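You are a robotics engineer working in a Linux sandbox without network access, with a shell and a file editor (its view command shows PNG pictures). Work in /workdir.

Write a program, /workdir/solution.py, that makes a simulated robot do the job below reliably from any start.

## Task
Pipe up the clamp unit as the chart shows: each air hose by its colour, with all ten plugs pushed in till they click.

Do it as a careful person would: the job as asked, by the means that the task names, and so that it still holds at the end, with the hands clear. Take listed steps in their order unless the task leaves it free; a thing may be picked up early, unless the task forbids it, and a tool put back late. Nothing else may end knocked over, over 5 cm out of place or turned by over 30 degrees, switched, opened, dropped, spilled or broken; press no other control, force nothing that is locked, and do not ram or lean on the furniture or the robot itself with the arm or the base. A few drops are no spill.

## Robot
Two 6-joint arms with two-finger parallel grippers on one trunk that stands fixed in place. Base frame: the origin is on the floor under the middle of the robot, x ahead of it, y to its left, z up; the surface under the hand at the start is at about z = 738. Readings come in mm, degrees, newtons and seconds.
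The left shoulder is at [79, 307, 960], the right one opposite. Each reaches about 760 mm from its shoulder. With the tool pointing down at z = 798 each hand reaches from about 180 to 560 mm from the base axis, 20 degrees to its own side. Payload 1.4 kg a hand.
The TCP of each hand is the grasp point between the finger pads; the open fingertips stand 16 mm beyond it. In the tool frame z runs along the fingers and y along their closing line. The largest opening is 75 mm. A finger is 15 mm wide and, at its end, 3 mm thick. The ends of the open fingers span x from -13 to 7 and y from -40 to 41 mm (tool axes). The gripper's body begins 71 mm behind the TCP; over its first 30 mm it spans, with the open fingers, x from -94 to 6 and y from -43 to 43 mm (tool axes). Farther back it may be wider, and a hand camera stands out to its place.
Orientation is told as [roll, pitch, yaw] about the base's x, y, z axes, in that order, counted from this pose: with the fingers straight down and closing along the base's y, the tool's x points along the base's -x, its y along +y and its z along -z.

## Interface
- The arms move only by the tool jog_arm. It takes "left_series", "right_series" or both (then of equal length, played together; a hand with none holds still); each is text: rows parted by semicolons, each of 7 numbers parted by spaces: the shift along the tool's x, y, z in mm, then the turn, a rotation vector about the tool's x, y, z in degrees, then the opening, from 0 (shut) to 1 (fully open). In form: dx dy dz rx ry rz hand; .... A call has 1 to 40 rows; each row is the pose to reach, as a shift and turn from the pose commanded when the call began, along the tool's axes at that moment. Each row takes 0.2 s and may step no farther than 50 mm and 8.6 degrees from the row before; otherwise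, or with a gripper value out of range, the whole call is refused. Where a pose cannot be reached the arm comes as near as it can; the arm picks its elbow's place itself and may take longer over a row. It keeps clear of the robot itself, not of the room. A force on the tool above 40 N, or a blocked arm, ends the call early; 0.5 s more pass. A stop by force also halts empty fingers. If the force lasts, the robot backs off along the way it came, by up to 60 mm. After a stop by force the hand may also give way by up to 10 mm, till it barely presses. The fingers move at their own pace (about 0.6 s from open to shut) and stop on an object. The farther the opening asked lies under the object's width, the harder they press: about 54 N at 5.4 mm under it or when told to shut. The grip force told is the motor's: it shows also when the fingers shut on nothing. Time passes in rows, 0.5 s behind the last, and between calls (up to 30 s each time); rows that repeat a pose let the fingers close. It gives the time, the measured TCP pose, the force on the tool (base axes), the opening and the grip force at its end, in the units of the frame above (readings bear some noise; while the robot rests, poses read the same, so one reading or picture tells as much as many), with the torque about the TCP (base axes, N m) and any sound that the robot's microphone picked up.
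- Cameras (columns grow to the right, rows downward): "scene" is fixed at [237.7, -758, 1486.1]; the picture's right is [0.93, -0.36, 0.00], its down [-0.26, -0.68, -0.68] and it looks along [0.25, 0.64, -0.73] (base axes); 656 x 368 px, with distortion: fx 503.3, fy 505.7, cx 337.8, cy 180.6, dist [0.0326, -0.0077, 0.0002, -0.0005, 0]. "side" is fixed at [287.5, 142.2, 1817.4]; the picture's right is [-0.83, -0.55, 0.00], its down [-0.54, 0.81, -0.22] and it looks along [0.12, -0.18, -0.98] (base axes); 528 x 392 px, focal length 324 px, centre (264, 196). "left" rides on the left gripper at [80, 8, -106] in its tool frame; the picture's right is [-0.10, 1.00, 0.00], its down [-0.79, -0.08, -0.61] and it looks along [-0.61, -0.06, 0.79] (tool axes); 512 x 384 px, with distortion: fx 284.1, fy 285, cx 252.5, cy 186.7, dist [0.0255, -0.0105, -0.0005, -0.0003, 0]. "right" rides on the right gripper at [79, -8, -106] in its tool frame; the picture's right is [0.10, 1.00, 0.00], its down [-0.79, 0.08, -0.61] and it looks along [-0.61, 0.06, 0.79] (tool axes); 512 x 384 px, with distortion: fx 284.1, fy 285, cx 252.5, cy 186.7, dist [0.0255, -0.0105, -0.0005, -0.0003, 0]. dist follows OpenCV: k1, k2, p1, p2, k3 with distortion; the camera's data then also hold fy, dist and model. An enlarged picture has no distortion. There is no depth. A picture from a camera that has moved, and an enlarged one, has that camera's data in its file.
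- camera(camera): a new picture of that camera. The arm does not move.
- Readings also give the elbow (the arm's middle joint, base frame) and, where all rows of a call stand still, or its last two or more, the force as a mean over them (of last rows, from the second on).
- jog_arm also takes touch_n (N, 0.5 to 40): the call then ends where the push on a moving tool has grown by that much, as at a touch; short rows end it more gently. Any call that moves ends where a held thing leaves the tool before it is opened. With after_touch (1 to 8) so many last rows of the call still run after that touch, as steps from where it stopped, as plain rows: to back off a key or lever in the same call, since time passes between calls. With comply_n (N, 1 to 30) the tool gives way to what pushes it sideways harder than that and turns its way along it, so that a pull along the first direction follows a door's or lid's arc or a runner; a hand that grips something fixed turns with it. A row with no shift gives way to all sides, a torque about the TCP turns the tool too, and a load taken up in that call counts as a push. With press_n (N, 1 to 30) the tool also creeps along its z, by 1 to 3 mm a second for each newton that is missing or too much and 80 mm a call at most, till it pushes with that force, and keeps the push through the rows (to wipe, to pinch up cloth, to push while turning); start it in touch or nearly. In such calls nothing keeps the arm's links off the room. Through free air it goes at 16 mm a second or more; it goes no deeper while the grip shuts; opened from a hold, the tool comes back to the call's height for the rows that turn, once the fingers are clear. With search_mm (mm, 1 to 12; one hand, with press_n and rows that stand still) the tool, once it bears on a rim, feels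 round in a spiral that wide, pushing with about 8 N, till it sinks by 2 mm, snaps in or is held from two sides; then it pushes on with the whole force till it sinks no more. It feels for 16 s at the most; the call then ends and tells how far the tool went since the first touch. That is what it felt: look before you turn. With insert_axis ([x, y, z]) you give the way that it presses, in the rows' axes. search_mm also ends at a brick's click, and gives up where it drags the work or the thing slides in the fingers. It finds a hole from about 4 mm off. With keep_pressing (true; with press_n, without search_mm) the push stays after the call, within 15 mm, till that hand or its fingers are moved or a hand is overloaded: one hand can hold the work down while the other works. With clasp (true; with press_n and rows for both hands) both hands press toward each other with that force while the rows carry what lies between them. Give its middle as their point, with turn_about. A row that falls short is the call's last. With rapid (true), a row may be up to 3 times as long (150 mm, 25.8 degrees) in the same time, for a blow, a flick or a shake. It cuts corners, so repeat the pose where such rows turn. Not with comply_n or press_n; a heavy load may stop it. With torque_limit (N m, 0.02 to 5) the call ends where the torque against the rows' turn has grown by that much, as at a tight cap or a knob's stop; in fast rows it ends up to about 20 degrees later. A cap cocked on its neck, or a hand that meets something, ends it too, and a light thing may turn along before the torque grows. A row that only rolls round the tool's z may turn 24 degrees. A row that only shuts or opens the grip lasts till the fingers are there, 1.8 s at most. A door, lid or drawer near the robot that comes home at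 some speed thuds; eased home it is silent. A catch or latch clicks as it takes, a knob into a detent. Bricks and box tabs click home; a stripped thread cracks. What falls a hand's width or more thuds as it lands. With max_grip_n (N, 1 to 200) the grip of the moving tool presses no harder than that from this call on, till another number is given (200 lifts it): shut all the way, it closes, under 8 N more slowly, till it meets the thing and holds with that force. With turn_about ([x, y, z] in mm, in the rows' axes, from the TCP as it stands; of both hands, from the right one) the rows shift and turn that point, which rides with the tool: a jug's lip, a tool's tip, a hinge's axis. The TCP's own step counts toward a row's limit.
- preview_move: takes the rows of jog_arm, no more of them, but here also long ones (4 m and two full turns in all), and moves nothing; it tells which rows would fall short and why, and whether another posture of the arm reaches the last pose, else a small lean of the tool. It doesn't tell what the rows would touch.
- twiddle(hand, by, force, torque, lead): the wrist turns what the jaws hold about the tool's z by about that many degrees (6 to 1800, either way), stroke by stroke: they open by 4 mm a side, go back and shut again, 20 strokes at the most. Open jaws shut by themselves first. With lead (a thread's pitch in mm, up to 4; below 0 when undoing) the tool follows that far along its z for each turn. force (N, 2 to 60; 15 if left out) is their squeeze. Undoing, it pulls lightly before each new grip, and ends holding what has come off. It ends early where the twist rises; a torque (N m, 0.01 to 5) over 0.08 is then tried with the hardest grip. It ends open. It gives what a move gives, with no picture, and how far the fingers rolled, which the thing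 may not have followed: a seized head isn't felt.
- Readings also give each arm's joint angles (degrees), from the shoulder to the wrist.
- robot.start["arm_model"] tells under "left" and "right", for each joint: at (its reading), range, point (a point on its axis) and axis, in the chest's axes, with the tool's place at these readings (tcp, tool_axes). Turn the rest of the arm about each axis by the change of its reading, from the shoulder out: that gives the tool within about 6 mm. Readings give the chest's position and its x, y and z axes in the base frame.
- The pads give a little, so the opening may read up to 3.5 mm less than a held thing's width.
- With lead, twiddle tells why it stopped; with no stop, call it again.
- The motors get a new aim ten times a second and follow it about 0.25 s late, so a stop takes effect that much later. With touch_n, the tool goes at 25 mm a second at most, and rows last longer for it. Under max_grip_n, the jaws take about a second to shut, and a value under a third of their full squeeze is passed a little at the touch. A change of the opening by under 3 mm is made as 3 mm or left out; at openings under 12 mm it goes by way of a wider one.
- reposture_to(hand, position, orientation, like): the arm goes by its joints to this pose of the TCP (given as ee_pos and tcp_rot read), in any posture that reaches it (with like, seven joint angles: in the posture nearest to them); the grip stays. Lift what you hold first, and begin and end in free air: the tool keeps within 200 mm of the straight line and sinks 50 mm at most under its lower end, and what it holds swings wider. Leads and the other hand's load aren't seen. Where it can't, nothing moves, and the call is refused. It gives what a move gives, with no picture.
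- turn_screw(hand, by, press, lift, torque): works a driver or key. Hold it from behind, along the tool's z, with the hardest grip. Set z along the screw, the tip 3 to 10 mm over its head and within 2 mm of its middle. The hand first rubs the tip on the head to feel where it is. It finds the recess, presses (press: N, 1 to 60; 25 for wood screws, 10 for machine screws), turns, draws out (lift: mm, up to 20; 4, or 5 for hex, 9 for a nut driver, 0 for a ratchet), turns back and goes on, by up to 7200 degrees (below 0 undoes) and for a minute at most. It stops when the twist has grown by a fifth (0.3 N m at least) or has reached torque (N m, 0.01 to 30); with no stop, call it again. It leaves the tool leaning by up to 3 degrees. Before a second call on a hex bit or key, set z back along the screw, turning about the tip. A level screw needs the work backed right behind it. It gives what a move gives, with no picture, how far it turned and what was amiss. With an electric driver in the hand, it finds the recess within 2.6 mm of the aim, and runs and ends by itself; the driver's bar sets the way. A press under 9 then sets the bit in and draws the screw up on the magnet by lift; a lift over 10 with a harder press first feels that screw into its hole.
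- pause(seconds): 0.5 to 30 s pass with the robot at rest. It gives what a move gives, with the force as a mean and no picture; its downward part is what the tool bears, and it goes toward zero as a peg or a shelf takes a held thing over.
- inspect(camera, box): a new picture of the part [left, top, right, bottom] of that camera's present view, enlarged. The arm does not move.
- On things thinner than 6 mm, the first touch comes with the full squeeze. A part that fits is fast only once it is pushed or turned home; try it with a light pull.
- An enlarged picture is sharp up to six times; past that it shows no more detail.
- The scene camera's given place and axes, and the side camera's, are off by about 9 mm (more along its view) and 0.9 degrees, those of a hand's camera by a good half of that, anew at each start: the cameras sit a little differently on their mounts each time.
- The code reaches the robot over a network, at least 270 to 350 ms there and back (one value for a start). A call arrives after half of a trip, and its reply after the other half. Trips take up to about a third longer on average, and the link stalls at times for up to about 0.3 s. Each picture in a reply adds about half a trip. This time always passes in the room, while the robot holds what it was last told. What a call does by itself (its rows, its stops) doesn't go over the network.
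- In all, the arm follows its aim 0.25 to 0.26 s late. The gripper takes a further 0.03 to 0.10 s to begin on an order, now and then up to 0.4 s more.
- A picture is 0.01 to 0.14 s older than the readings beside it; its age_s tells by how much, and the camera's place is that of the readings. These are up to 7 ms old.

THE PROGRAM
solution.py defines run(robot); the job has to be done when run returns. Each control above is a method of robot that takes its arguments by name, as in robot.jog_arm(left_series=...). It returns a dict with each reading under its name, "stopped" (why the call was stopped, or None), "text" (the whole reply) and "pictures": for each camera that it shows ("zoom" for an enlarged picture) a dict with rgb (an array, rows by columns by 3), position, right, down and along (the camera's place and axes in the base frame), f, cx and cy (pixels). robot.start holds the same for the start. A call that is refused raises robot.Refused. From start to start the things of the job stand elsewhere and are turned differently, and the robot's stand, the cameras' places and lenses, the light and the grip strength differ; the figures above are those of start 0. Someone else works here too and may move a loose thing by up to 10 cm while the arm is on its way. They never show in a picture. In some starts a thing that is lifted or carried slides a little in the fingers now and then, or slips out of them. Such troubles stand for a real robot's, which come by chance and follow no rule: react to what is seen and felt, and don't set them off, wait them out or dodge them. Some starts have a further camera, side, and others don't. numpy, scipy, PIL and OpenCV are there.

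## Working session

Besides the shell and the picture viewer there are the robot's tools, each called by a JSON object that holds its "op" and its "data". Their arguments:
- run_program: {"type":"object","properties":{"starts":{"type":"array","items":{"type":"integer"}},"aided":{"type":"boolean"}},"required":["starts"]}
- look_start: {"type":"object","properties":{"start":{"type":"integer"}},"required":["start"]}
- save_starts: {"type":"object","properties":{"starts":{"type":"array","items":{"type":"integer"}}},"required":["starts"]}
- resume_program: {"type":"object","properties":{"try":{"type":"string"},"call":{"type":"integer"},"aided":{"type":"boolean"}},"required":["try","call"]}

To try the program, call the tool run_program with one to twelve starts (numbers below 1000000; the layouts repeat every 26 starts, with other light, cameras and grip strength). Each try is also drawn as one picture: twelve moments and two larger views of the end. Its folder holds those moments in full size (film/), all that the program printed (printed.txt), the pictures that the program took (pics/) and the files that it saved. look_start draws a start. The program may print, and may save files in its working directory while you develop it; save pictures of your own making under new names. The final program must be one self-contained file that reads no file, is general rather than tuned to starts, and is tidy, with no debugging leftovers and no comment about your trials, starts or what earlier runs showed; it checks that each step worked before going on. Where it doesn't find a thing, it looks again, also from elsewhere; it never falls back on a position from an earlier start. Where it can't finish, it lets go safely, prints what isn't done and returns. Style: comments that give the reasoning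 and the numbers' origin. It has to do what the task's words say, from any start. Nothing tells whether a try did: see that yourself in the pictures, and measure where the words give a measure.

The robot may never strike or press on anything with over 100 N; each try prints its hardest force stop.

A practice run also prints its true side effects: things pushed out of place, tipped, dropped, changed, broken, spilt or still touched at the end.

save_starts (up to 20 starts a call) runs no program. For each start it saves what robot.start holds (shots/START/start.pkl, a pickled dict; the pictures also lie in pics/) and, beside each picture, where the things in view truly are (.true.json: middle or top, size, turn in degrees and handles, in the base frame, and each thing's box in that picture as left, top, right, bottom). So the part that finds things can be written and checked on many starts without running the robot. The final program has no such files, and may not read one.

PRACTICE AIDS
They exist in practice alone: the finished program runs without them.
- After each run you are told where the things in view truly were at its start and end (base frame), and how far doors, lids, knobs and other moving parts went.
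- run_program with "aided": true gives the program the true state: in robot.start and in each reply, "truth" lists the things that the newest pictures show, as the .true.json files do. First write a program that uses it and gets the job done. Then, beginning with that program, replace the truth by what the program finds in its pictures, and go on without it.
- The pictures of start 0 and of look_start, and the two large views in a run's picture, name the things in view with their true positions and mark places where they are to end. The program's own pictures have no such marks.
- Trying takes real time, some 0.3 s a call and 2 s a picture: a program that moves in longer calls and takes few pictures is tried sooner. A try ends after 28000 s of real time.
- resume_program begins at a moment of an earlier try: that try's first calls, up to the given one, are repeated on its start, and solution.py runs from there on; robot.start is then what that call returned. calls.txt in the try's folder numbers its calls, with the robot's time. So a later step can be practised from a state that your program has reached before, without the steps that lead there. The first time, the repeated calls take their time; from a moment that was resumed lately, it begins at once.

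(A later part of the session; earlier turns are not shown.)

```bash
cd /workdir && cat src/d_plug.py src/e_arm.py
```

```text
# ---------------------------------------------------------------------------
# Plugs in pictures. A plug's frame has its origin in the middle of the hexagon,
# where the fingers take it, z towards the hose and x through one of the corners.
# ---------------------------------------------------------------------------
TIP, COLLAR, BODY, SHOULDER_OF_PLUG, NECK, HOSE_END = -25.0, -12.0, -5.0, 14.0, 16.0, 22.0
CORNER_RADIUS, FLAT_RADIUS, NIPPLE_RADIUS, HOSE_RADIUS, HOSE_LENGTH = 9.0, 7.8, 3.75, 3.0, 280.0
# Hue, its tolerance and the least saturation. The table has brass's hue, but a saturation under 0.5.
PAINTS = {"red": (2, 20, 0.40), "brass": (42, 24, 0.50), "yellow": (46, 17, 0.55),
          "green": (120, 35, 0.28), "blue": (221, 24, 0.22)}


class Plug:
    def __init__(self, colour, p, R, score=0.0):
        self.colour, self.p, self.R, self.score = colour, p, R, score

    @property
    def axis(self):
        return self.R[:, 2]

    def at(self, z):
        return self.p + np.multiply.outer(z, self.axis)

    def into(self, p, R):
        """The same plug told in the frame with this origin and these axes."""
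        return Plug(self.colour, (self.p - p) @ R, R.T @ self.R, self.score)

    def out_of(self, p, R):
        return Plug(self.colour, p + R @ self.p, R @ self.R, self.score)


def frame_round(axis, towards):
    """Axes with the given z, and x as near to the other direction as can be."""
    z = unit(axis)
    y = unit(np.cross(z, towards))
    return np.stack([np.cross(y, z), y, np.broadcast_to(z, y.shape)], -1)


def tint(view, colour):
    """For each pixel, from 0 to 1, how far it has this colour."""
    if colour not in view.tints:
        hue, saturation, value = cv2.split(cv2.cvtColor(blur(view.rgb, 0.6), cv2.COLOR_RGB2HSV))
        chroma = saturation * value
        if colour == "black":                               # mid grey where it mirrors a lamp
            share = np.clip((130 - value) / 65, 0, 1) * np.clip((30 - chroma) / 12, 0, 1)
        else:
            middle, tolerance, least = PAINTS[colour]
            glare = (value > 235) & (abs(hue - 55) < 8)     # brass then turns pale lemon
            share = (np.clip((tolerance - abs((hue - middle + 180) % 360 - 180)) / 8, 0, 1)
                     * np.clip((chroma / (value + 5) + 0.3 * glare - least) / 0.11, 0, 1))
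        view.tints[colour] = cv2.morphologyEx(share.astype(np.float32), cv2.MORPH_CLOSE, disc(1))
    return view.tints[colour]


def colour_match(view, colour, distance):
    """A function that tells, from 0 to 1, how well plugs at p with these axes fit the picture's colours."""
    sigma = max(0.5, 0.6 * view.f / distance)
    own, brass = tint(view, colour), tint(view, "brass")
    layers = blur(np.dstack([own, brass]), sigma)
    # Each patch: heights, offsets across, the radius it lies on, then weights for own colour and brass.
    patches = [((-3.5, 0.5, 4.5, 8.5, 12.5), (-6.8, -3, 3, 6.8), 8.3, (0.40, 0)),
               ((-10.7, -8.5, -6.3), (-6.8, -3, 0, 3, 6.8), 8.3, (0, 0.40)),
               ((18, 22, 26, 30), (-1.5, 1.5), 0, (0.20, 0)),
               ((-3, 2, 7, 12), (-10.5, 10.5), 0, (-0.15, 0)),
               ((19, 23), (-7.5, 7.5), 0, (-0.15, 0)),
               ((-11, -8.5, -6), (-10.5, 10.5), 0, (0, -0.15)),
               ((-16,), (-7.5, 7.5), 0, (-0.05, -0.10)),
               ((-19, -23), (-2, 2), 0, (-0.05, -0.20))]
    samples = np.array([(z, across, np.sqrt(max(radius ** 2 - across ** 2, 0)), *np.divide(weights, len(zs) * len(ys)))
                        for zs, ys, radius, weights in patches for z in zs for across in ys])

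    def match(p, axis):
        points = p[..., None, :] + samples[:, 2::-1] @ np.swapaxes(frame_round(axis, view.p - p), -1, -2)
        pixels = view.project(points)
        return np.einsum("...ij,ij,...i->...", lookup(layers, pixels), samples[:, 3:], view.shows(pixels))

    return match


def rough_fit(view, colour, places, axes, scatter, prior):
    """The best colour match near these guesses, by scattering new ones ever more closely round the best."""
    rng = np.random.default_rng(0)
    match = colour_match(view, colour, norm(places[0] - view.p))
    sight = unit(places[0] - view.p)
    places, axes = places[:, None], axes[:, None]
    for size, kept in ((1, 40), (0.7, 16), (0.5, 8), (0.35, 4), (0.25, 3), (0.15, 2), (0.1, 1), (0.06, 1)):
        noise = rng.normal(size=(len(axes), max(12, 400 // len(axes)), 7)) * size
        noise[:, 0] = 0
        places = places + scatter * noise[..., :3] + 2 * scatter * noise[..., 3:4] * sight
        axes = unit(axes + 0.25 * noise[..., 4:])
        score = match(places, axes) - 0.03 * np.log1p((prior(places, axes) ** 2).sum(-1))
        rows = np.argsort(-score.max(1))[:kept]
        best = rows, score[rows].argmax(1)
        places, axes = places[best][:, None], axes[best][:, None]
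    p, axis = places[0, 0], axes[0, 0]
    return Plug(colour, p, frame_round(axis, view.p - p), match(p, axis))


def hexagon_edges(eye, radius, lengthwise, rings):
    """Points on those edges of a hexagonal prism that the eye sees, each with the edge's direction."""
    angles = np.radians(np.arange(7) * 60)
    corners = radius * np.c_[np.cos(angles), np.sin(angles), np.zeros(7)]
    middles = (corners[:-1] + corners[1:]) / 2
    facing = np.sum(unit(middles) * unit(eye - middles), 1)
    edges = []
    for k in range(6):
        if max(facing[k], facing[k - 1]) > 0:
            edges += [(corners[k] + z * UP, UP) for z in lengthwise]
        if facing[k] > 0.15:
            side = corners[k + 1] - corners[k]
            edges += [(corners[k] + share * side + z * UP, unit(side)) for z in rings for share in (0.2, 0.4, 0.6, 0.8)]
    return edges


def round_edges(eye, profile):
    """The same for the two outlines of a turned part, given as heights and radii."""
    out, edges = unit(eye * [1, 1, 0]), []
    for z, radius in profile:
        cosine = min(radius / norm(eye[:2]), 1)
        edges += [(radius * (cosine * out + side * np.sqrt(1 - cosine ** 2) * np.cross(UP, out)) + z * UP, UP)
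                  for side in (-1, 1)]
    return edges


def plug_edges(eye):
    lengthwise = np.r_[np.linspace(COLLAR + 1, BODY - 1, 5), np.linspace(BODY + 1.5, SHOULDER_OF_PLUG - 1.5, 7)]
    return (hexagon_edges(eye, CORNER_RADIUS, lengthwise, (COLLAR, BODY, SHOULDER_OF_PLUG))
            + round_edges(eye, [(z, NIPPLE_RADIUS) for z in (-22.3, -21, -19.7, -14.3, -13.2)])
            + round_edges(eye, [(18, 4.53), (19.5, 4.33), (21, 4.13)]))


def find_edges(view, points, directions, reach):
    """The clearest edge across each point, within reach mm: its pixel, its normal and its contrast."""
    pixels = view.project(points)
    along = unit(view.project(points + 0.1 * directions) - pixels)
    normal = along[:, ::-1] * [1, -1]
    scale = view.f / norm(points[0] - view.p)
    count = int(np.ceil(reach * scale)) + 2
    steps = np.arange(-count - 1, count + 2)
    places = (pixels[:, None, None] + steps[:, None, None] * normal[:, None, None]
              + np.linspace(-0.5, 0.5, 5)[:, None] * scale * along[:, None, None])
    profile = lookup(view.smooth, places).mean(2)
    slope = norm(profile[:, 2:] - profile[:, :-2])
    inner = slope[:, 1:-1]
    peaks = (inner >= slope[:, :-2]) & (inner >= slope[:, 2:])
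    k = (peaks * np.sqrt(inner) * np.exp(-(steps[2:-2] / count) ** 2)).argmax(1)
    before, peak, after = (slope[np.arange(len(k)), k + i] for i in range(3))
    offset = steps[2:-2][k] + np.clip(vertex(before, peak, after), -1, 1)
    contrast = peak * peaks.any(1) * view.shows(pixels, count)
    return pixels + offset[:, None] * normal, normal, contrast


def edge_fit(view, p, R, edges, prior, reaches):
    """Move a model onto the picture's edges. Gives its pose and the share of its edges that were found."""
    probes = np.vstack([np.zeros(6), 0.01 * np.eye(6)])
    probe_turns = turn(probes[:, 3:])
    for reach in reaches:
        points, directions = np.transpose(edges((view.p - p) @ R), (1, 0, 2))
        pixels, normal, contrast = find_edges(view, p + points @ R.T, directions @ R.T, reach)
        trust = np.clip((contrast - 2) / 8, 0, 1)           # the grain alone makes edges of 2 grey levels
        tolerance = max(0.5, 0.25 * reach * view.f / norm(p - view.p))
        for widen in (3, 1.5, 1, 1):
            ps, Rs = p + probes[:, :3], probe_turns @ R
            misses = np.sum((view.project(ps[:, None] + points @ Rs.transpose(0, 2, 1)) - pixels) * normal, -1)
            weight = np.sqrt(trust) / (1 + (misses[0] / (widen * tolerance)) ** 2)
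            residuals = np.c_[misses * weight / (2 * tolerance), prior(ps, Rs[..., 2]), probes / 5]
            step = np.linalg.lstsq((residuals[1:] - residuals[0]).T / 0.01, -residuals[0], rcond=None)[0]
            p, R = p + step[:3], turn(step[3:]) @ R
    return p, R, np.mean(trust / (1 + (misses[0] / tolerance) ** 2))


def fine_fit(view, plug, prior):
    """Refine a rough pose on the hexagon's edges. Colour tells little about the roll, the lean
    towards the camera and the distance, so these are varied until the edges fit well."""
    rng = np.random.default_rng(0)
    match = colour_match(view, plug.colour, norm(plug.p - view.p))

    def attempt(start, roll=0, lean=0, slide=0, nearer=0, reaches=(2, 1.2, 0.7)):
        sight = unit(view.p - start.p)
        R = turn(lean * unit(np.cross(start.axis, sight))) @ start.R @ turn([0, 0, roll])
        p, R, found = edge_fit(view, start.at(slide) + nearer * sight, R, plug_edges, prior, reaches)
        odd = 0.01 * np.log1p((prior(p, R[:, 2]) ** 2).sum())
        return Plug(plug.colour, p, R, 0.6 * found + 0.4 * match(p, R[:, 2]) - odd)

    fits = [attempt(plug, roll) for roll in range(0, 60, 10)]
    for _ in range(4):
        best = max(fits, key=lambda fit: fit.score)
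        if best.score > 0.84:
            break
        fits += [attempt(start, *rng.normal(size=4) * [20, 14, 1.5, 5]) for start in [best] * 6 + [plug] * 3]
    return attempt(max(fits, key=lambda fit: fit.score), reaches=(0.7, 0.5, 0.4))


def resting(p, axis):
    """Prior of a loose plug: it mostly rests on the table or leans on the chart, and never tip upwards."""
    rise = axis[..., 2]
    flank = FLAT_RADIUS * np.sqrt(np.maximum(1 - rise ** 2, 0))
    lowest = p[..., 2] + np.minimum.reduce([TIP * rise - flank / 3, COLLAR * rise - flank, NECK * rise - flank])
    on_table = lowest / np.where(lowest > 0, 5, 1.5)
    on_chart = 3 + abs((p - [CHART_FOOT, 0, 0]) @ CHART_NORMAL) / 10
    return np.stack([np.minimum(on_table, on_chart), np.minimum(rise, 0) / 0.3], -1)


def all_directions(count):
    """Unit vectors spread evenly from straight up to a little under the level."""
    height = np.linspace(0.99, -0.25, count)
    angle = np.arange(count) * np.pi * (3 - np.sqrt(5))
    return np.c_[np.sqrt(1 - height ** 2) * np.cos(angle), np.sqrt(1 - height ** 2) * np.sin(angle), height]


def spot_plugs(view, colour, count):
    """Rough poses of what looks most like plugs of this colour: brass next to a thick blob of it."""
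    def depth_inside(mask):
        return cv2.distanceTransform(mask.astype(np.uint8), cv2.DIST_L2, 5).clip(0, 1e3) * mm

    pixels = np.dstack(np.indices(view.rgb.shape[:2])[::-1])
    rays = view.ray(pixels)
    distance = (view.p[2] - 12) / np.maximum(-rays[..., 2], 0.05)
    mm = distance / view.f
    blob = depth_inside(tint(view, colour) > 0.5)
    if colour == "yellow":                          # collar and body run together
        merit, offset = np.minimum(blob, 12) / 2 - 2, 0
    else:
        merit, offset = np.minimum(depth_inside(tint(view, "brass") > 0.4), 4) - 1, (COLLAR + BODY) / 2
        merit -= 0.4 * np.maximum(depth_inside(blob < 4.5) - 10, 0) + 0.05 * depth_inside(blob < 6).clip(0, 20) - 0.5
    merit *= np.all(abs((view.p + distance[..., None] * rays)[..., :2] - [250, 0]) < [380, 600], -1)
    for name in PORTS:                              # the ports' nuts are of brass as well
        nut = port_top(name) - 10 * UP
        merit[norm(pixels - view.project(nut)) * norm(nut - view.p) < 13 * view.f] = 0
    axes = all_directions(160)
    raised = np.maximum(0, np.arange(len(axes)) % 7 - 4) * 45.0
    plugs = []
    for _ in range(count):
        peak = np.unravel_index(merit.argmax(), merit.shape)
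        if merit[peak] <= 0:
            break
        merit[norm(pixels - pixels[peak]) * mm[peak] < 14] = 0
        places = view.p + np.outer(distance[peak] - raised, rays[peak]) - offset * axes
        plugs.append(rough_fit(view, colour, places, axes, 2.5, resting))
    return sorted(plugs, key=lambda plug: -plug.score)


def refit(view, plug, prior):
    """Find again a plug that should be within a few millimetres of the given pose."""
    rough = rough_fit(view, plug.colour, np.tile(plug.p, (30, 1)), np.tile(plug.axis, (30, 1)), 2.5, prior)
    rough.R = frame_round(rough.axis, plug.R[:, 0])
    return fine_fit(view, rough, prior)


def port_edges(eye):
    """A port: a bevelled steel sleeve on a brass nut. The origin is the middle of its top."""
    edges = round_edges(eye, [(z, 9.8) for z in np.linspace(-7.3, -1.7, 8)])
    facing = np.arctan2(eye[1], eye[0])
    rims = [(9.0, 0, 0), (9.8, -8.05, 0)] + [(9.0, 0, np.pi)] * int(unit(eye)[2] > 0.03)
    for radius, z, side in rims:
        for angle in facing + side + np.linspace(-1.15, 1.15, 8):
            out = np.array([np.cos(angle), np.sin(angle), 0])
            edges.append((radius * out + z * UP, np.cross(UP, out)))
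    return edges + hexagon_edges(eye, 10.8, np.linspace(-12.4, -9.2, 3), ())


def find_port(view, expected):
    """The middle of a port's top, which calibration puts within some 2 mm of its place, and how well it fits."""
    def prior(p, axis):
        return np.concatenate([(p - expected) / 1.5, axis[..., :2] / 0.01], -1)

    across = unit(np.cross(UP, view.p - expected))
    fits = [edge_fit(view, expected + aside * across + up * UP, np.eye(3), port_edges, prior, (1.5, 0.7))
            for aside, up in zip(*grid((0, -2.5, 2.5), (0, -2.5, 2.5)))]
    p, R, _ = max(fits, key=lambda fit: fit[2] - 0.003 * norm(fit[0] - expected) ** 2)
    return edge_fit(view, p, R, port_edges, prior, (0.5, 0.4))[::2]


# ---------------------------------------------------------------------------
# An arm: its calibration and its motion.
# ---------------------------------------------------------------------------
class Trouble(Exception):
    """A step did not work out; the caller looks again and tries another way."""


class Calibration:
    """Ties an arm's joint readings and its camera to the unit's frame.

    The spreads and the droop below come from one common fit to many such calibrations."""

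    # What is fitted, each with its spread: the unit's place and turn, the joints' zeros,
    # and the camera's shift and turn on its mount.
    SPREAD = np.r_[300, 300, 15, 0.3, 0.25, 60, 0.01, 0.2, 0.25, 2.2, 1.4, 1.8, 4.5, 4.5, 4.5, 0.3, 0.4, 0.1]
    MIDDLE, LEAN = np.array([350.0, 0, 738]), turn([0, 1, 0])      # the table, as the readings have it
    DROOP_PER_TORQUE = np.array([0, 0.035, 0.025, 0.05, 0.25, 0])
    SLACK = np.array([0, 0.32, 0.06, 0.29, 0.08, 0])               # taken up by the arm's weight
    PLAY = np.array([0.19, 0.09, 0.12, 0.28, 0.3, 0.21])           # left to chance at each stop

    def __init__(self, sign, camera_place, camera_axes):
        self.sign, self.nominal = sign, (camera_place, camera_axes)
        self.sightings = []
        self.use(np.zeros(len(self.SPREAD)))

    def use(self, x):
        self.x = x
        self.origin, self.axes = self.MIDDLE + x[:3], self.LEAN @ turn([*x[3:5], 0]) @ turn(x[5] * UP)
        self.camera_place = self.nominal[0] + x[12:15]
        self.camera_axes = turn(x[15:18]) @ self.nominal[1]

    def place_unit(self, in_base, in_unit):
        """Set the unit's place roughly from one view that is posed in both frames."""
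        axes = in_base.R @ in_unit.R.T
        sight = axes @ -in_unit.p
        origin = in_base.p + sight * (self.MIDDLE[2] - in_base.p[2]) / sight[2]
        self.use(np.r_[origin - self.MIDDLE, 0, 0, np.degrees(np.arctan2(axes[1, 0], axes[0, 0])), self.x[6:]])

    def joint_error(self, q):
        torque = gravity_torque(self.sign, q)
        return self.x[6:12] + self.DROOP_PER_TORQUE * torque + self.SLACK * np.tanh(torque / 0.2)

    def to_unit(self, points):
        return (points - self.origin) @ self.axes

    def shoulder(self):
        return self.to_unit(BASE_AXIS * [1, self.sign, 1])

    def tool(self, q):
        p, R, _, _ = forward(self.sign, q + self.joint_error(q))
        return self.to_unit(p), self.axes.T @ R

    def camera(self, q):
        p, R = self.tool(q)
        return p + R @ self.camera_place, R @ self.camera_axes

    def joints(self, p, R):
        """The readings at which the tool truly has this pose."""
        q = inverse(self.sign, p @ self.axes.T + self.origin, self.axes @ R)
        return q - self.joint_error(q - self.x[6:12])

    def add(self, q, view, points, pixels):
        """Take in that these points of the unit were seen at these pixels, and fit anew."""
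        # A mark is found to 0.15 pixels; the play of the joints moves all marks of a view together.
        nudged = np.array([view.moved(*self.camera(q + nudge)).project(points).ravel()
                           for nudge in [np.zeros(6), *np.diag(self.PLAY)]])
        play = nudged[1:] - nudged[0]
        weight = np.linalg.inv(np.linalg.cholesky(0.15 ** 2 * np.eye(pixels.size) + play.T @ play))
        self.sightings.append((q, view, points, pixels, weight))
        postures = np.array([sighting[0] for sighting in self.sightings])

        def residual(x):
            self.use(x)
            misses = [w @ (v.moved(p, R).project(marks) - seen).ravel()
                      for (_, v, marks, seen, w), p, R in zip(self.sightings, *self.camera(postures))]
            return np.concatenate([*misses, x / self.SPREAD])

        x = least_squares(residual, self.x, x_scale=self.SPREAD, max_nfev=10).x
        self.use(least_squares(residual, x, x_scale=self.SPREAD, loss="soft_l1", f_scale=2.5, max_nfev=15).x)


# Measured on the arms: a joint's torque in N m for each degree that the command leads it, the
# leads at which friction lets it turn backwards and forwards, and how exactly it then stops.
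STIFFNESS = np.radians([80, 80, 80, 10, 10, 10])
LEADS = np.array([[-0.3, -1.65, -1.1, -0.95, -0.8, -0.7], [0.3, 1.2, 0.65, 1.05, 0.95, 0.7]])
SCATTER = np.array([0.1, 0.2, 0.25, 0.2, 0.15, 0.15])
RUN_UP = 0.8                                        # a joint that breaks loose jumps by about half of this
FULL_OPENING = 75.0


class Arm:
    """Drives one arm by joint angles and keeps track of the pose last commanded."""

    def __init__(self, robot, side, sounds):
        self.robot, self.side, self.sounds = robot, side, sounds
        self.sign = 1 if side == "right" else -1
        self.read(robot.start)
        self.camera = Camera(robot, side)
        p, R = forward(self.sign, self.q)[:2]
        self.model = Calibration(self.sign, (self.camera.p - p) @ R, R.T @ self.camera.R)
        self.opening = min(self.width, FULL_OPENING)
        self.leads = LEADS.copy()
        self.resync()

    def read(self, reply):
        # The third joint angle is a dummy. The others are rounded, which the TCP's place makes up for.
        told = np.delete(np.array(reply[self.side + "_joint angles"], float), 2)
        rest = reply[self.side + "_ee_pos"] - forward(self.sign, told)[0]
        self.q = told + np.degrees(rest @ np.linalg.pinv(levers(self.sign, told, np.zeros(3)), 0.1))
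        self.width = reply[self.side + "_grip_width"]
        self.force = np.array(reply[self.side + "_wrist_force"], float)
        if reply.get("heard"):
            self.sounds.append(str(reply["heard"]))

    def resync(self):
        """Rows count from the commanded pose, which is never told: so command the present one."""
        self.command = self.q.copy()
        p, R = forward(self.sign, self.command)[:2]
        angles = Rotation.from_matrix(R @ TOOL_DOWN).as_euler("xyz", degrees=True)
        try:
            self.read(self.robot.reposture_to(hand=self.side, position=p.tolist(), orientation=angles.tolist(),
                                              like=np.insert(self.command, 2, 0).tolist()))
        except self.robot.Refused:
            pass                                    # then the measured pose is the best guess

    def pose(self):
        return self.model.tool(self.q)

    def series(self, commands):
        p0, R0 = forward(self.sign, self.command)[:2]
        p, R = forward(self.sign, np.array(commands))[:2]
        rows = np.c_[(p - p0) @ R0, turn_vector(R0.T @ R), np.full(len(p), self.opening / FULL_OPENING)]
        return {self.side + "_series": "; ".join(" ".join("%.3f" % value for value in row) for row in rows)}

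    def play(self, commands, rapid=False):
        """Send one row for each set of joint angles. False if the robot cut them short."""
        for first in range(0, len(commands), 40):
            part = commands[first:first + 40]
            reply = self.robot.jog_arm(**self.series(part), rapid=rapid)
            self.read(reply)
            self.command = part[-1]
            if reply["stopped"] or "out of reach" in reply["text"]:
                self.resync()
                return False
        return True

    def spaced(self, waypoints, pace=1.0):
        """Rows through the waypoints, each within the 50 mm and 8.6 degrees that a row may take."""
        rows, last = [], self.command
        for q in waypoints:
            p, R = forward(self.sign, np.linspace(last, q, 11))[:2]
            steps = max(norm(np.diff(p, axis=0)).max() / 45,
                        norm(turn_vector(R[1:] @ R[:-1].transpose(0, 2, 1))).max() / 8)
            rows += list(np.linspace(last, q, int(10 * steps / pace) + 2)[1:])
            last = q
        return rows

    def lead(self, way=0.0):
        """The leads that turn the joints this way (-1 or 1), or leave them to their friction (0)."""
        return self.leads.mean(0) + way * (self.leads[1] - self.leads[0]) / 2

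    def move(self, waypoints, pace=1.0):
        """Go through joint waypoints, and wait three rows for the joints to come to rest."""
        commands, last = [], self.q
        for q in waypoints:
            lead = self.lead(0.9 * np.clip((q - last) / 0.3, -1, 1))
            commands += [last + 0.05 * (q - last) + lead, q + lead]
            last = q
        return self.play(self.spaced(commands, pace) + 3 * commands[-1:])

    def creep(self, turns, free=True):
        """Turn some joints by a little. One that has less than RUN_UP to go first backs off upwards."""
        downwards = np.where(levers(self.sign, self.q, np.zeros(3))[:, 2] > 1, -1, 1)
        short = (abs(turns) < RUN_UP) & (turns != 0)
        way = np.where(short, downwards, np.sign(turns))
        goal = self.q + turns
        start = np.where(short, goal - way * RUN_UP, self.q)
        back = 2 * [start + self.lead(-way * short)]
        forth = list(np.linspace(start, goal, 4) + self.lead(way))
        if self.play(self.spaced(back + forth) + 3 * forth[-1:]) and free:
            self.leads += 0.4 * np.clip(goal - self.q, -0.5, 0.5) * [way < 0, way > 0]
            self.leads = np.clip(self.leads, LEADS - 0.6, LEADS + 0.6)

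    def sweeps(self, point):
        """How a point of the tool moves in the unit's frame, in mm for each degree of each joint."""
        return np.radians(levers(self.sign, self.q, point)) @ self.model.axes

    def steer(self, point, shift, gauges):
        """Shift a point of the tool, using those few joints that will leave the least error.

        Each row of gauges is a direction divided by the error that can be borne in it."""
        effect, wanted = self.sweeps(point) @ gauges.T, gauges @ shift
        options = []
        for used in itertools.product((0, 1), repeat=6):
            part = effect * np.c_[list(used)]
            turns = np.linalg.solve(part @ part.T + 0.04 * np.eye(6), part @ wanted) * used     # 5 degrees are too many
            error = np.sum((turns @ part - wanted) ** 2) + np.sum((SCATTER[:, None] * part) ** 2) + 0.04 * turns @ turns
            options.append((error, turns))
        self.creep(min(options[1:], key=lambda option: option[0])[1])

    def grip(self, opening, lead=0.0):
        self.opening = opening
        return self.play(self.spaced(4 * [self.q + lead + self.lead(np.clip(4 * lead, -1, 1))]))

    def photo(self, target=None, span=None):
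        self.camera.p, self.camera.R = self.model.camera(self.q)
        return self.camera.photo(target, span)
```

```bash
cd /workdir && cat src/f_world.py src/g_plan.py
```

```text
# ---------------------------------------------------------------------------
# What stands in the way, and paths round it.
# ---------------------------------------------------------------------------
# Boxes in the unit's frame, as lowest and highest corner.
FIXTURES = np.array([
    [[-95, -405, -300], [700, 1500, 0]],            # the tables
    [[-50, -295, 0], [118, 295, PLATE_TOP]],
    [[-40, -146, 0], [20, 146, BLOCK_TOP]],         # manifold and its coils
    [[54, -58, 0], [108, 58, BLOCK_TOP]],           # regulator
    [[42, 118, 0], [95, 280, BLOCK_TOP]],           # clamp cylinder
    [[42, -280, 0], [95, -118, BLOCK_TOP]],         # feed cylinder
    [[-900, -1200, -300], [700, -590, 110]],        # the lathe to the right: bed
    [[300, -1200, -300], [900, -490, 420]],         # and headstock
    [[55, 475, 0], [300, 900, 55]],                 # parts on the table to the left
    [[300, 560, 0], [700, 1100, 300]],              # and their chart
], float)
CHART_FOOT, CHART_NORMAL, CHART_HALF_WIDTH, CHART_HEIGHT = 345.0, unit([-0.83, 0, 0.56]), 225.0, 265.0
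DECK = np.array([[-300, -427, 792], [150, 427, 851]], float)     # the robot's own, in the base frame
DECK_GAP = 14.0                                     # the robot refuses to come nearer to itself


def hand_balls(opening):
    """Balls (x, y, z, radius) that fill the hand, in the tool frame; from pictures of it."""
    balls = [(-44, 0, -115, 30), (-74, 0, -104, 17), (-82, 0, -80, 12), (-6, 0, -80, 12),
             (15, 0, -120, 8), (45, 0, -120, 8)]
    for side in (-1, 1):
        balls += [(x, side * (opening / 2 + y), z, r) for x, y, z, r in (
            (-3.5, 0, 13, 3), (4, 0, 13, 3), (2, 2, -6, 7), (-17, 2, -9, 7), (-4, 6, -32, 10), (-42, 6, -36, 10))]
        balls += [(x, side * 31, z, 12) for x, z in ((-6, -62), (-44, -62), (-82, -68), (-6, -82), (-82, -82))]
    return np.array(balls, float)


def box_distance(points, boxes):
    outside = np.maximum(boxes[..., 0, :] - points, points - boxes[..., 1, :])
    return norm(np.maximum(outside, 0)) + np.minimum(outside.max(-1), 0)


def ball_distance(points, balls):
    """From each point to the nearest of the balls."""
    if len(balls) == 0:
        return np.full(points.shape[:-1], 1e3)
    flat, centres = points.reshape(-1, 3).astype(np.float32), balls[:, :3].astype(np.float32)
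    squares = (flat ** 2).sum(1)[:, None] - 2 * flat @ centres.T + (centres ** 2).sum(1)
    return (np.sqrt(np.maximum(squares, 0)) - balls[:, 3].astype(np.float32)).min(1).reshape(points.shape[:-1])


def as_balls(points, radius):
    points = np.reshape(points, (-1, 3))
    return np.c_[points, np.full(len(points), radius)]


def arm_balls(arm, q, opening):
    """Centres (base frame) and radii of balls that fill the arm from the elbow on."""
    p, R, points, axes = forward(arm.sign, q)
    elbow, wrist, knuckle = (points[..., i, :] for i in (2, 3, 4))
    camera = arm.model.camera_place - 13 * arm.model.camera_axes[:, 2]
    hand = np.vstack([hand_balls(opening), [*camera, 17]])
    links = [(knuckle, 36), (knuckle - 58 * arm.sign * axes[..., 4, :], 40), (wrist, 48), (elbow, 55)]
    links += [(wrist + k * (elbow - wrist), 45) for k in (0.25, 0.5, 0.75)]
    centres = np.concatenate([p[..., None, :] + hand[:, :3] @ np.swapaxes(R, -1, -2),
                              np.stack([centre for centre, _ in links], -2)], -2)
    return centres, np.r_[hand[:, 3], [radius for _, radius in links]]


def self_clearance(arm, q, opening=30.0):
    """How far a commanded posture is from those that the robot refuses, in mm; 3 mm count as a degree."""
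    centres, radii = arm_balls(arm, q, opening)
    post = np.hypot(centres[..., 0] - BASE_AXIS[0], abs(centres[..., 1]) + BASE_AXIS[1]) - 45
    post = np.maximum(post, centres[..., 2] - 1010)
    body = (np.minimum(box_distance(centres, DECK), post) - radii).min(-1) - DECK_GAP
    return np.minimum(body, 3 * np.minimum(q - JOINT_LOW, JOINT_HIGH - q).min(-1))


def fixture_distance(points):
    chart = np.maximum((points - [CHART_FOOT, 0, 0]) @ CHART_NORMAL,
                       np.maximum(abs(points[..., 1]) - CHART_HALF_WIDTH, points[..., 2] - CHART_HEIGHT))
    boxes = box_distance(points.astype(np.float32)[..., None, :], FIXTURES.astype(np.float32)).min(-1)
    return np.minimum(boxes, chart)


class Obstacles:
    """The surroundings of one arm. Hard things must be kept clear of; soft ones (hoses) should be."""

    def __init__(self, arm, other, hard, soft, setbacks):
        self.arm, self.setbacks = arm, setbacks
        centres, radii = arm_balls(other, other.q, FULL_OPENING)
        upper_arm = np.linspace(*forward(other.sign, other.q)[2][1:3], 4)
        self.hard = np.vstack([as_balls([port_top(name) - 9 * UP for name in PORTS], 11),
                               as_balls(KNOB - 14 * UP, 18),
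                               np.c_[arm.model.to_unit(centres), radii + 30][radii > 8],
                               as_balls(arm.model.to_unit(np.vstack([upper_arm, centres[radii < 5]])), 60), *hard])
        self.soft = np.vstack([np.zeros((0, 4)), *soft])

    def ball_gaps(self, q, opening, load=None):
        """For each posture and each ball of the arm: the gaps to hard and to soft things.

        load holds further balls in the tool frame."""
        model = self.arm.model
        centres, radii = arm_balls(self.arm, q + model.joint_error(q), opening)
        centres = model.to_unit(centres)
        if load is not None:
            p, R = model.tool(q)
            centres = np.concatenate([centres, p[..., None, :] + load[:, :3] @ np.swapaxes(R, -1, -2)], -2)
            radii = np.r_[radii, load[:, 3]]
        hard = np.minimum(fixture_distance(centres), ball_distance(centres, self.hard)) - radii
        return hard, ball_distance(centres, self.soft) - radii

    def gaps(self, q, opening, load=None):
        return [gap.min(-1) for gap in self.ball_gaps(q, opening, load)]

    def unease(self, q, opening):
        """A cost for working in each posture: from tight room and joints near their stops."""
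        cost = np.full(len(q), np.inf)
        valid = in_range(q, 2.5)
        q = q[valid]
        hard, soft = self.ball_gaps(q, opening)
        bulk = np.where(arm_balls(self.arm, q, opening)[1] > 5, 1, 0.1)     # the fingertips are steered by eye
        own = self_clearance(self.arm, q, opening)
        stops = np.minimum(q - JOINT_LOW - [0, 0, 22, 0, 0, 0], JOINT_HIGH - q)    # the elbow is straight at 14
        cost[valid] = ((np.maximum(0, 10 - hard) ** 2 @ bulk) / 8 + 1e3 * np.maximum(0, -hard.min(1))
                       + np.clip(3 - soft, 0, 12).sum(1) + (np.maximum(0, 12 - stops) ** 2).sum(1) / 5
                       + np.maximum(0, 25 - own) ** 2 / 20 + 1e3 * np.maximum(0, 5 - own))
        return cost

    def bad_luck(self, place, sides):
        """A cost for coming at a place from these sides, if that has gone wrong before."""
        return sum(20 + 40 * np.exp(-(angle_between(sides, side) / 20) ** 2)
                   for arm, where, side in self.setbacks if arm is self.arm and norm(where - place) < 25)

    def path(self, start, goal, opening, load=None, extra_cost=None):
        """Joint waypoints from start to goal, the straight way bent at two places as needed."""
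        arm, rng = self.arm, np.random.default_rng(0)
        ends = np.array([start, goal])
        end_hard, end_soft = self.gaps(ends, opening, load)
        end_self = self_clearance(arm, ends, opening)
        p, R = arm.model.tool(np.linspace(start, goal, 4))
        blend = np.stack([np.interp(np.linspace(0, 3, 25), range(4), row) for row in np.eye(4)], 1)

        def judge(bends):
            corners = np.concatenate([np.broadcast_to(start, (len(bends), 1, 6)), bends,
                                      np.broadcast_to(goal, (len(bends), 1, 6))], 1)
            q = blend @ corners
            hard, soft = self.gaps(q, opening, load)
            own = self_clearance(arm, q, opening)
            places, axes = arm.model.tool(q)
            steps = norm(np.diff(places, axis=1)) + 1.5 * abs(np.diff(q, axis=1)).max(-1)
            # Friction takes the hand up to 20 mm off its path, so that much room is wanted.
            crowding = (np.maximum(0, 28 - hard) ** 2 / 25 + np.maximum(0, 22 - soft) ** 2 / 60
                        + np.maximum(0, 18 - own) ** 2 / 20)
            if extra_cost is not None:
                crowding = crowding + extra_cost(places, axes)
            cost = (steps * (1 + (crowding[:, 1:] + crowding[:, :-1]) / 2)).sum(1)
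            breach = (np.maximum(0, min(8, end_hard.min() - 1) - hard.min(1))
                      + np.maximum(0, min(4, end_self.min() - 1) - own.min(1)))
            return cost + 1e4 * (breach > 0) + 1e3 * breach, breach, cost / steps.sum(1).clip(1)

        straight = np.linspace(start, goal, 4)[1:3]
        _, breach, excess = judge(straight[None])
        if breach[0] == 0 and excess[0] < 1.2:
            return [goal]
        seeds = [straight] + [arm.model.joints(p[pair] + lift * UP, R[pair])
                              for lift in (0, 40, 90, 150) for pair in ([1, 2], [0, 3], [0, 2], [1, 3])]
        bends = np.array([seed for seed in seeds if np.isfinite(seed).all()])
        for scatter in (14, 10, 7, 5, 3):
            best = bends[np.argsort(judge(bends)[0])[:5]]
            noise = rng.normal(size=(9, *best.shape)) * 0.6 + rng.normal(size=(9, len(best), 1, 6)) * 0.8
            bends = np.concatenate([best, *(best + scatter * noise * [0.6, 0.7, 0.9, 1.3, 1.3, 1.3])])
        cost, breach, _ = judge(bends)
        if breach[cost.argmin()] > 0:
            raise Trouble("no free way for the %s arm" % arm.side)
        return [*bends[cost.argmin()], goal]


def in_range(q, margin):
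    return np.all((q > JOINT_LOW + margin) & (q < JOINT_HIGH - margin), -1)


def viewpoints(obstacles, target, distances):
    """Free postures with the target in the part of the picture above the fingers, and their sight lines."""
    model = obstacles.arm.model
    roll, pitch, yaw, distance = grid(range(-45, 46, 15), range(-60, 46, 15), range(-180, 180, 20), distances)
    R = Rotation.from_euler("xyz", np.c_[roll, pitch, yaw], degrees=True).as_matrix() @ TOOL_DOWN
    sight = R @ model.camera_axes @ unit([0, -0.35, 1])
    q = model.joints(target - distance[:, None] * sight - R @ model.camera_place, R)
    keep = in_range(q, 5) & (sight[:, 2] < -0.3)
    q, sight = q[keep], sight[keep]
    hard, soft = obstacles.gaps(q, 10.0)
    keep = (hard > 30) & (soft > 15) & (self_clearance(obstacles.arm, q) > 14)
    return q[keep], sight[keep]


def count_marks(arm, q):
    """How many of the unit's marks the hand camera would see well from each posture."""
    marks = np.array([centre for centre, _ in LABELS] + [port_top(name) for name in PORTS])
    p, R = arm.model.camera(q)
    sight = unit(marks - p[:, None])
    local = sight @ R
    right, down = np.moveaxis(local[..., :2] / np.maximum(local[..., 2:], 0.01), -1, 0)
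    clear_of_hand = down < np.minimum(0.3, 1.3 * abs(right) - 0.25)
    return np.sum((abs(right) < 0.78) & (down > -0.55) & clear_of_hand & (sight[..., 2] < -0.55), 1)


def hose_curve(a, b):
    """Points along the hose between two plugs: a Bezier curve of the hose's length."""
    t = np.linspace(0, 1, 41)[:, None]
    handle = np.linspace(10, 300, 30)[:, None, None]
    curves = (a.at(HOSE_END) * (1 + 2 * t) * (1 - t) ** 2 + b.at(HOSE_END) * (3 - 2 * t) * t ** 2
              + 3 * handle * t * (1 - t) * (a.axis * (1 - t) + b.axis * t))
    curves[..., 2] = np.maximum(curves[..., 2], HOSE_RADIUS)
    return curves[abs(norm(np.diff(curves, axis=1)).sum(1) - HOSE_LENGTH).argmin()]


def trace_hose(view, colour, curve):
    """Shift the points of a guessed curve sideways onto the smoothest line of the hose's colour."""
    offsets = np.arange(-60, 61, 2.0)
    points = curve[:, None] + offsets[:, None] * unit(np.cross(UP, np.gradient(curve, axis=0)))[:, None]
    pixels = view.project(points)
    gain = lookup(blur(tint(view, colour), 1), pixels) * view.shows(pixels) - abs(offsets) / 600
    bends = (offsets[:, None] - offsets) ** 2 / 80
    total, links = -offsets ** 2 / 20, []
    for row in gain[1:]:
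        links.append((total - bends).argmax(1))
        total = (total - bends).max(1) + row
    chosen = [(total - offsets ** 2 / 20).argmax()]
    for link in links[::-1]:
        chosen.append(link[chosen[-1]])
    return points[np.arange(len(curve)), chosen[::-1]]


def plug_balls(plug):
    return np.c_[plug.at(np.array([-21, -6, 1, 8, 20])), [4, 9, 9, 9, 5]]


def seated_plug(colour, port):
    return Plug(colour, port_top(port) - COLLAR * UP, np.eye(3))


# ---------------------------------------------------------------------------
# Ways to take a plug and to set it into a port.
# ---------------------------------------------------------------------------
SLANTS = (50, 54, 58, 62)       # between fingers and plug; at 58 the camera sees the plug square on
OPENING = 32.0                  # 7 mm to spare on each side of a plug
IMPOSSIBLE = 900.0              # a cost
GRIP_POINT = np.array([-3.0, 0, 11.5])              # where a plug's axis passes between the pads
GRIP_HEIGHT = 2.5               # on the plug; it keeps the fingertips 3.5 mm off the port when the plug is home


def ideal_hold(colour, slant):
    """A plug in the tool frame: across the fingers' ends, its nipple on the camera's side."""
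    angle = np.radians(slant)
    axis = np.array([-np.sin(angle), 0, -np.cos(angle)])
    return Plug(colour, GRIP_POINT - GRIP_HEIGHT * axis, frame_round(axis, -UP))


def tool_for(held, p, axis, towards):
    """The tool pose that puts the held plug at p with this axis, the hand lying in the given direction."""
    R = frame_round(axis, towards) @ frame_round(held.axis, -UP).T
    return p - R @ held.p, R


def heading(degrees):
    return apply(about(2, np.radians(degrees)), [1.0, 0, 0])


def way_out(R):
    """The direction in which open fingers leave a plug: back and up, but not sideways."""
    return unit(UP - R[..., 2, 1:2] * R[..., 1] - R[..., 2])


def lies_flat(plug):
    return abs(plug.axis[2]) < 0.15 and plug.p[2] < FLAT_RADIUS + 3


class Grasp:
    """The best way for one arm to take a loose plug. slant_costs tell how well each slant suits the port."""

    def __init__(self, obstacles, plug, port, slant_costs, near=None):
        self.arm, self.plug, self.port, self.slant_costs, self.cost = obstacles.arm, plug, port, slant_costs, np.inf
        self.colour, self.place = plug.colour, np.r_[plug.p[:2], FLAT_RADIUS] if lies_flat(plug) else plug.p
        roll = np.arange(0, 360, 5.0)
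        sides = heading(roll) @ plug.R.T
        corners = np.array([[-6, side * (OPENING / 2 + 2.5), 16.3] for side in (-1, 1)])    # of the fingertips
        for slant, slant_cost in zip(SLANTS, slant_costs):
            if slant_cost > IMPOSSIBLE:
                continue
            p, R = tool_for(ideal_hold(plug.colour, slant), self.place, plug.axis, sides)
            # A hand that leans sideways meets the table sooner, and so gets less of the plug.
            short = np.maximum(0, 1 - p[:, 2] - (R[:, 2] @ corners.T).min(1)) / np.maximum(sides[:, 2], 0.1)
            p = p + short[:, None] * sides
            p[short > 8.5] = np.nan
            q, above = self.arm.model.joints(p, R), self.arm.model.joints(p + 40 * way_out(R), R)
            cost = (obstacles.unease(q, OPENING) + 0.5 * obstacles.unease(above, OPENING) + slant_cost
                    + obstacles.bad_luck(self.place, sides) + short ** 2 / 2 + 10 * (1 - sides[:, 2])
                    + 3 * np.sin(np.radians(6 * roll)) ** 2)            # the pads meet flats or corners squarely
            if near is not None:
                cost += 0.3 * np.nan_to_num(abs(q - near).max(1))
            k = cost.argmin()
            if cost[k] < self.cost:
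                self.cost, self.side, self.short, self.q, self.above = cost[k], sides[k], short[k], q[k], above[k]
                self.hold = Plug(plug.colour, self.place, plug.R).into(p[k], R[k])


class Rake:
    """The best way for one arm to draw a far hose nearer, with its shut fingertips set down behind it.

    Drawn by its middle, the hose trails its plugs, which then point away from the robot, as suits the hand."""

    def __init__(self, obstacles, colour, curve, other_curves):
        self.arm, self.colour, self.cost = obstacles.arm, colour, np.inf
        for k in range(2, len(curve) - 2, 3):
            across = unit(np.cross(UP, curve[k + 2] - curve[k - 2]))
            way = unit(-np.sign(across[0]) * across - [1, 0, 0])
            start = curve[k] * [1, 1, 0] - 16 * way
            length = min((start[0] - 135) / -way[0], 220)               # the unit's plate ends at 118
            if length < 50 or curve[k, 2] > 25:
                continue
            stroke = start + np.outer(np.linspace(0, length, 8), way)
            q = self.postures(obstacles, np.vstack([start + 35 * UP + 10 * way, stroke, stroke[-1] + 45 * UP]))
            if q is None:
                continue
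            swept = sum(ball_distance(stroke, as_balls(other, 0)).min() < 15 for other in other_curves)
            cost = (obstacles.unease(q, 0.0).mean() / 2 + (k - len(curve) // 2) ** 2 / 8 + 15 * swept
                    + 1500 / length + obstacles.bad_luck(start, way))
            if cost < self.cost:
                self.cost, self.place, self.side, self.q = cost, start, way, q

    def postures(self, obstacles, places):
        """For each place of the fingertips the steepest hand that reaches it, its flat side towards the hose."""
        model = self.arm.model
        out = unit((places - model.shoulder()) * [1, 1, 0])[:, None]
        pitch = np.radians(np.arange(0, 58, 0.25))[:, None]
        options = []
        for flip in (1, -1):
            R = frame_round(np.sin(pitch) * out - np.cos(pitch) * UP, flip * np.cross(UP, out))
            q = model.joints(places[:, None] + 3.2 * UP - 13 * R[..., 2], R)
            merit = np.where(in_range(q, 4), np.minimum(q[..., 2], 45) - 10 * pitch[:, 0], -np.inf)
            if np.isfinite(merit.max(1)).all():
                options.append(q[np.arange(len(q)), merit.argmax(1)])
        return min(options, key=lambda q: obstacles.unease(q, 0.0).sum(), default=None)


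def push_lead(arm, q, point, force):
    """How far the command has to lead the joints for this point of the tool to push with this force."""
    return levers(arm.sign, q, point) @ (arm.model.axes @ force) / 1000 / STIFFNESS


def push_room(arm, q, held, force):
    """To push, the command lies far beyond the hand; the robot has to accept that pose, too."""
    lead = push_lead(arm, q, held.at(COLLAR), -force * UP)
    return np.min([self_clearance(arm, q + share * lead, 17.0) for share in (0.4, 0.7, 1)], 0)


def best_side(obstacles, held, port, likes=None):
    """From which side the hand best sets this plug into the port, and at what cost."""
    arm = obstacles.arm
    sides = heading(np.arange(0, 360, 4.0))
    p, R = tool_for(held, seated_plug(held.colour, port).p, UP, sides)
    q = arm.model.joints(p, R)
    cost = obstacles.unease(q, OPENING) + 0.3 * obstacles.unease(arm.model.joints(p + 40 * UP, R), OPENING)
    valid = cost < IMPOSSIBLE
    cost[valid] += (300 * np.maximum(0, 4 - push_room(arm, q[valid], held, 30))
                    + 2 * np.clip(8 - push_room(arm, q[valid], held, 40), 0, 20) + 0.1 * abs(q[valid, 4] - 90))
    cost += obstacles.bad_luck(port_top(port), sides)
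    if likes is not None:
        cost += (angle_between(sides, likes) / 30) ** 2
    return sides[cost.argmin()], cost.min()
```

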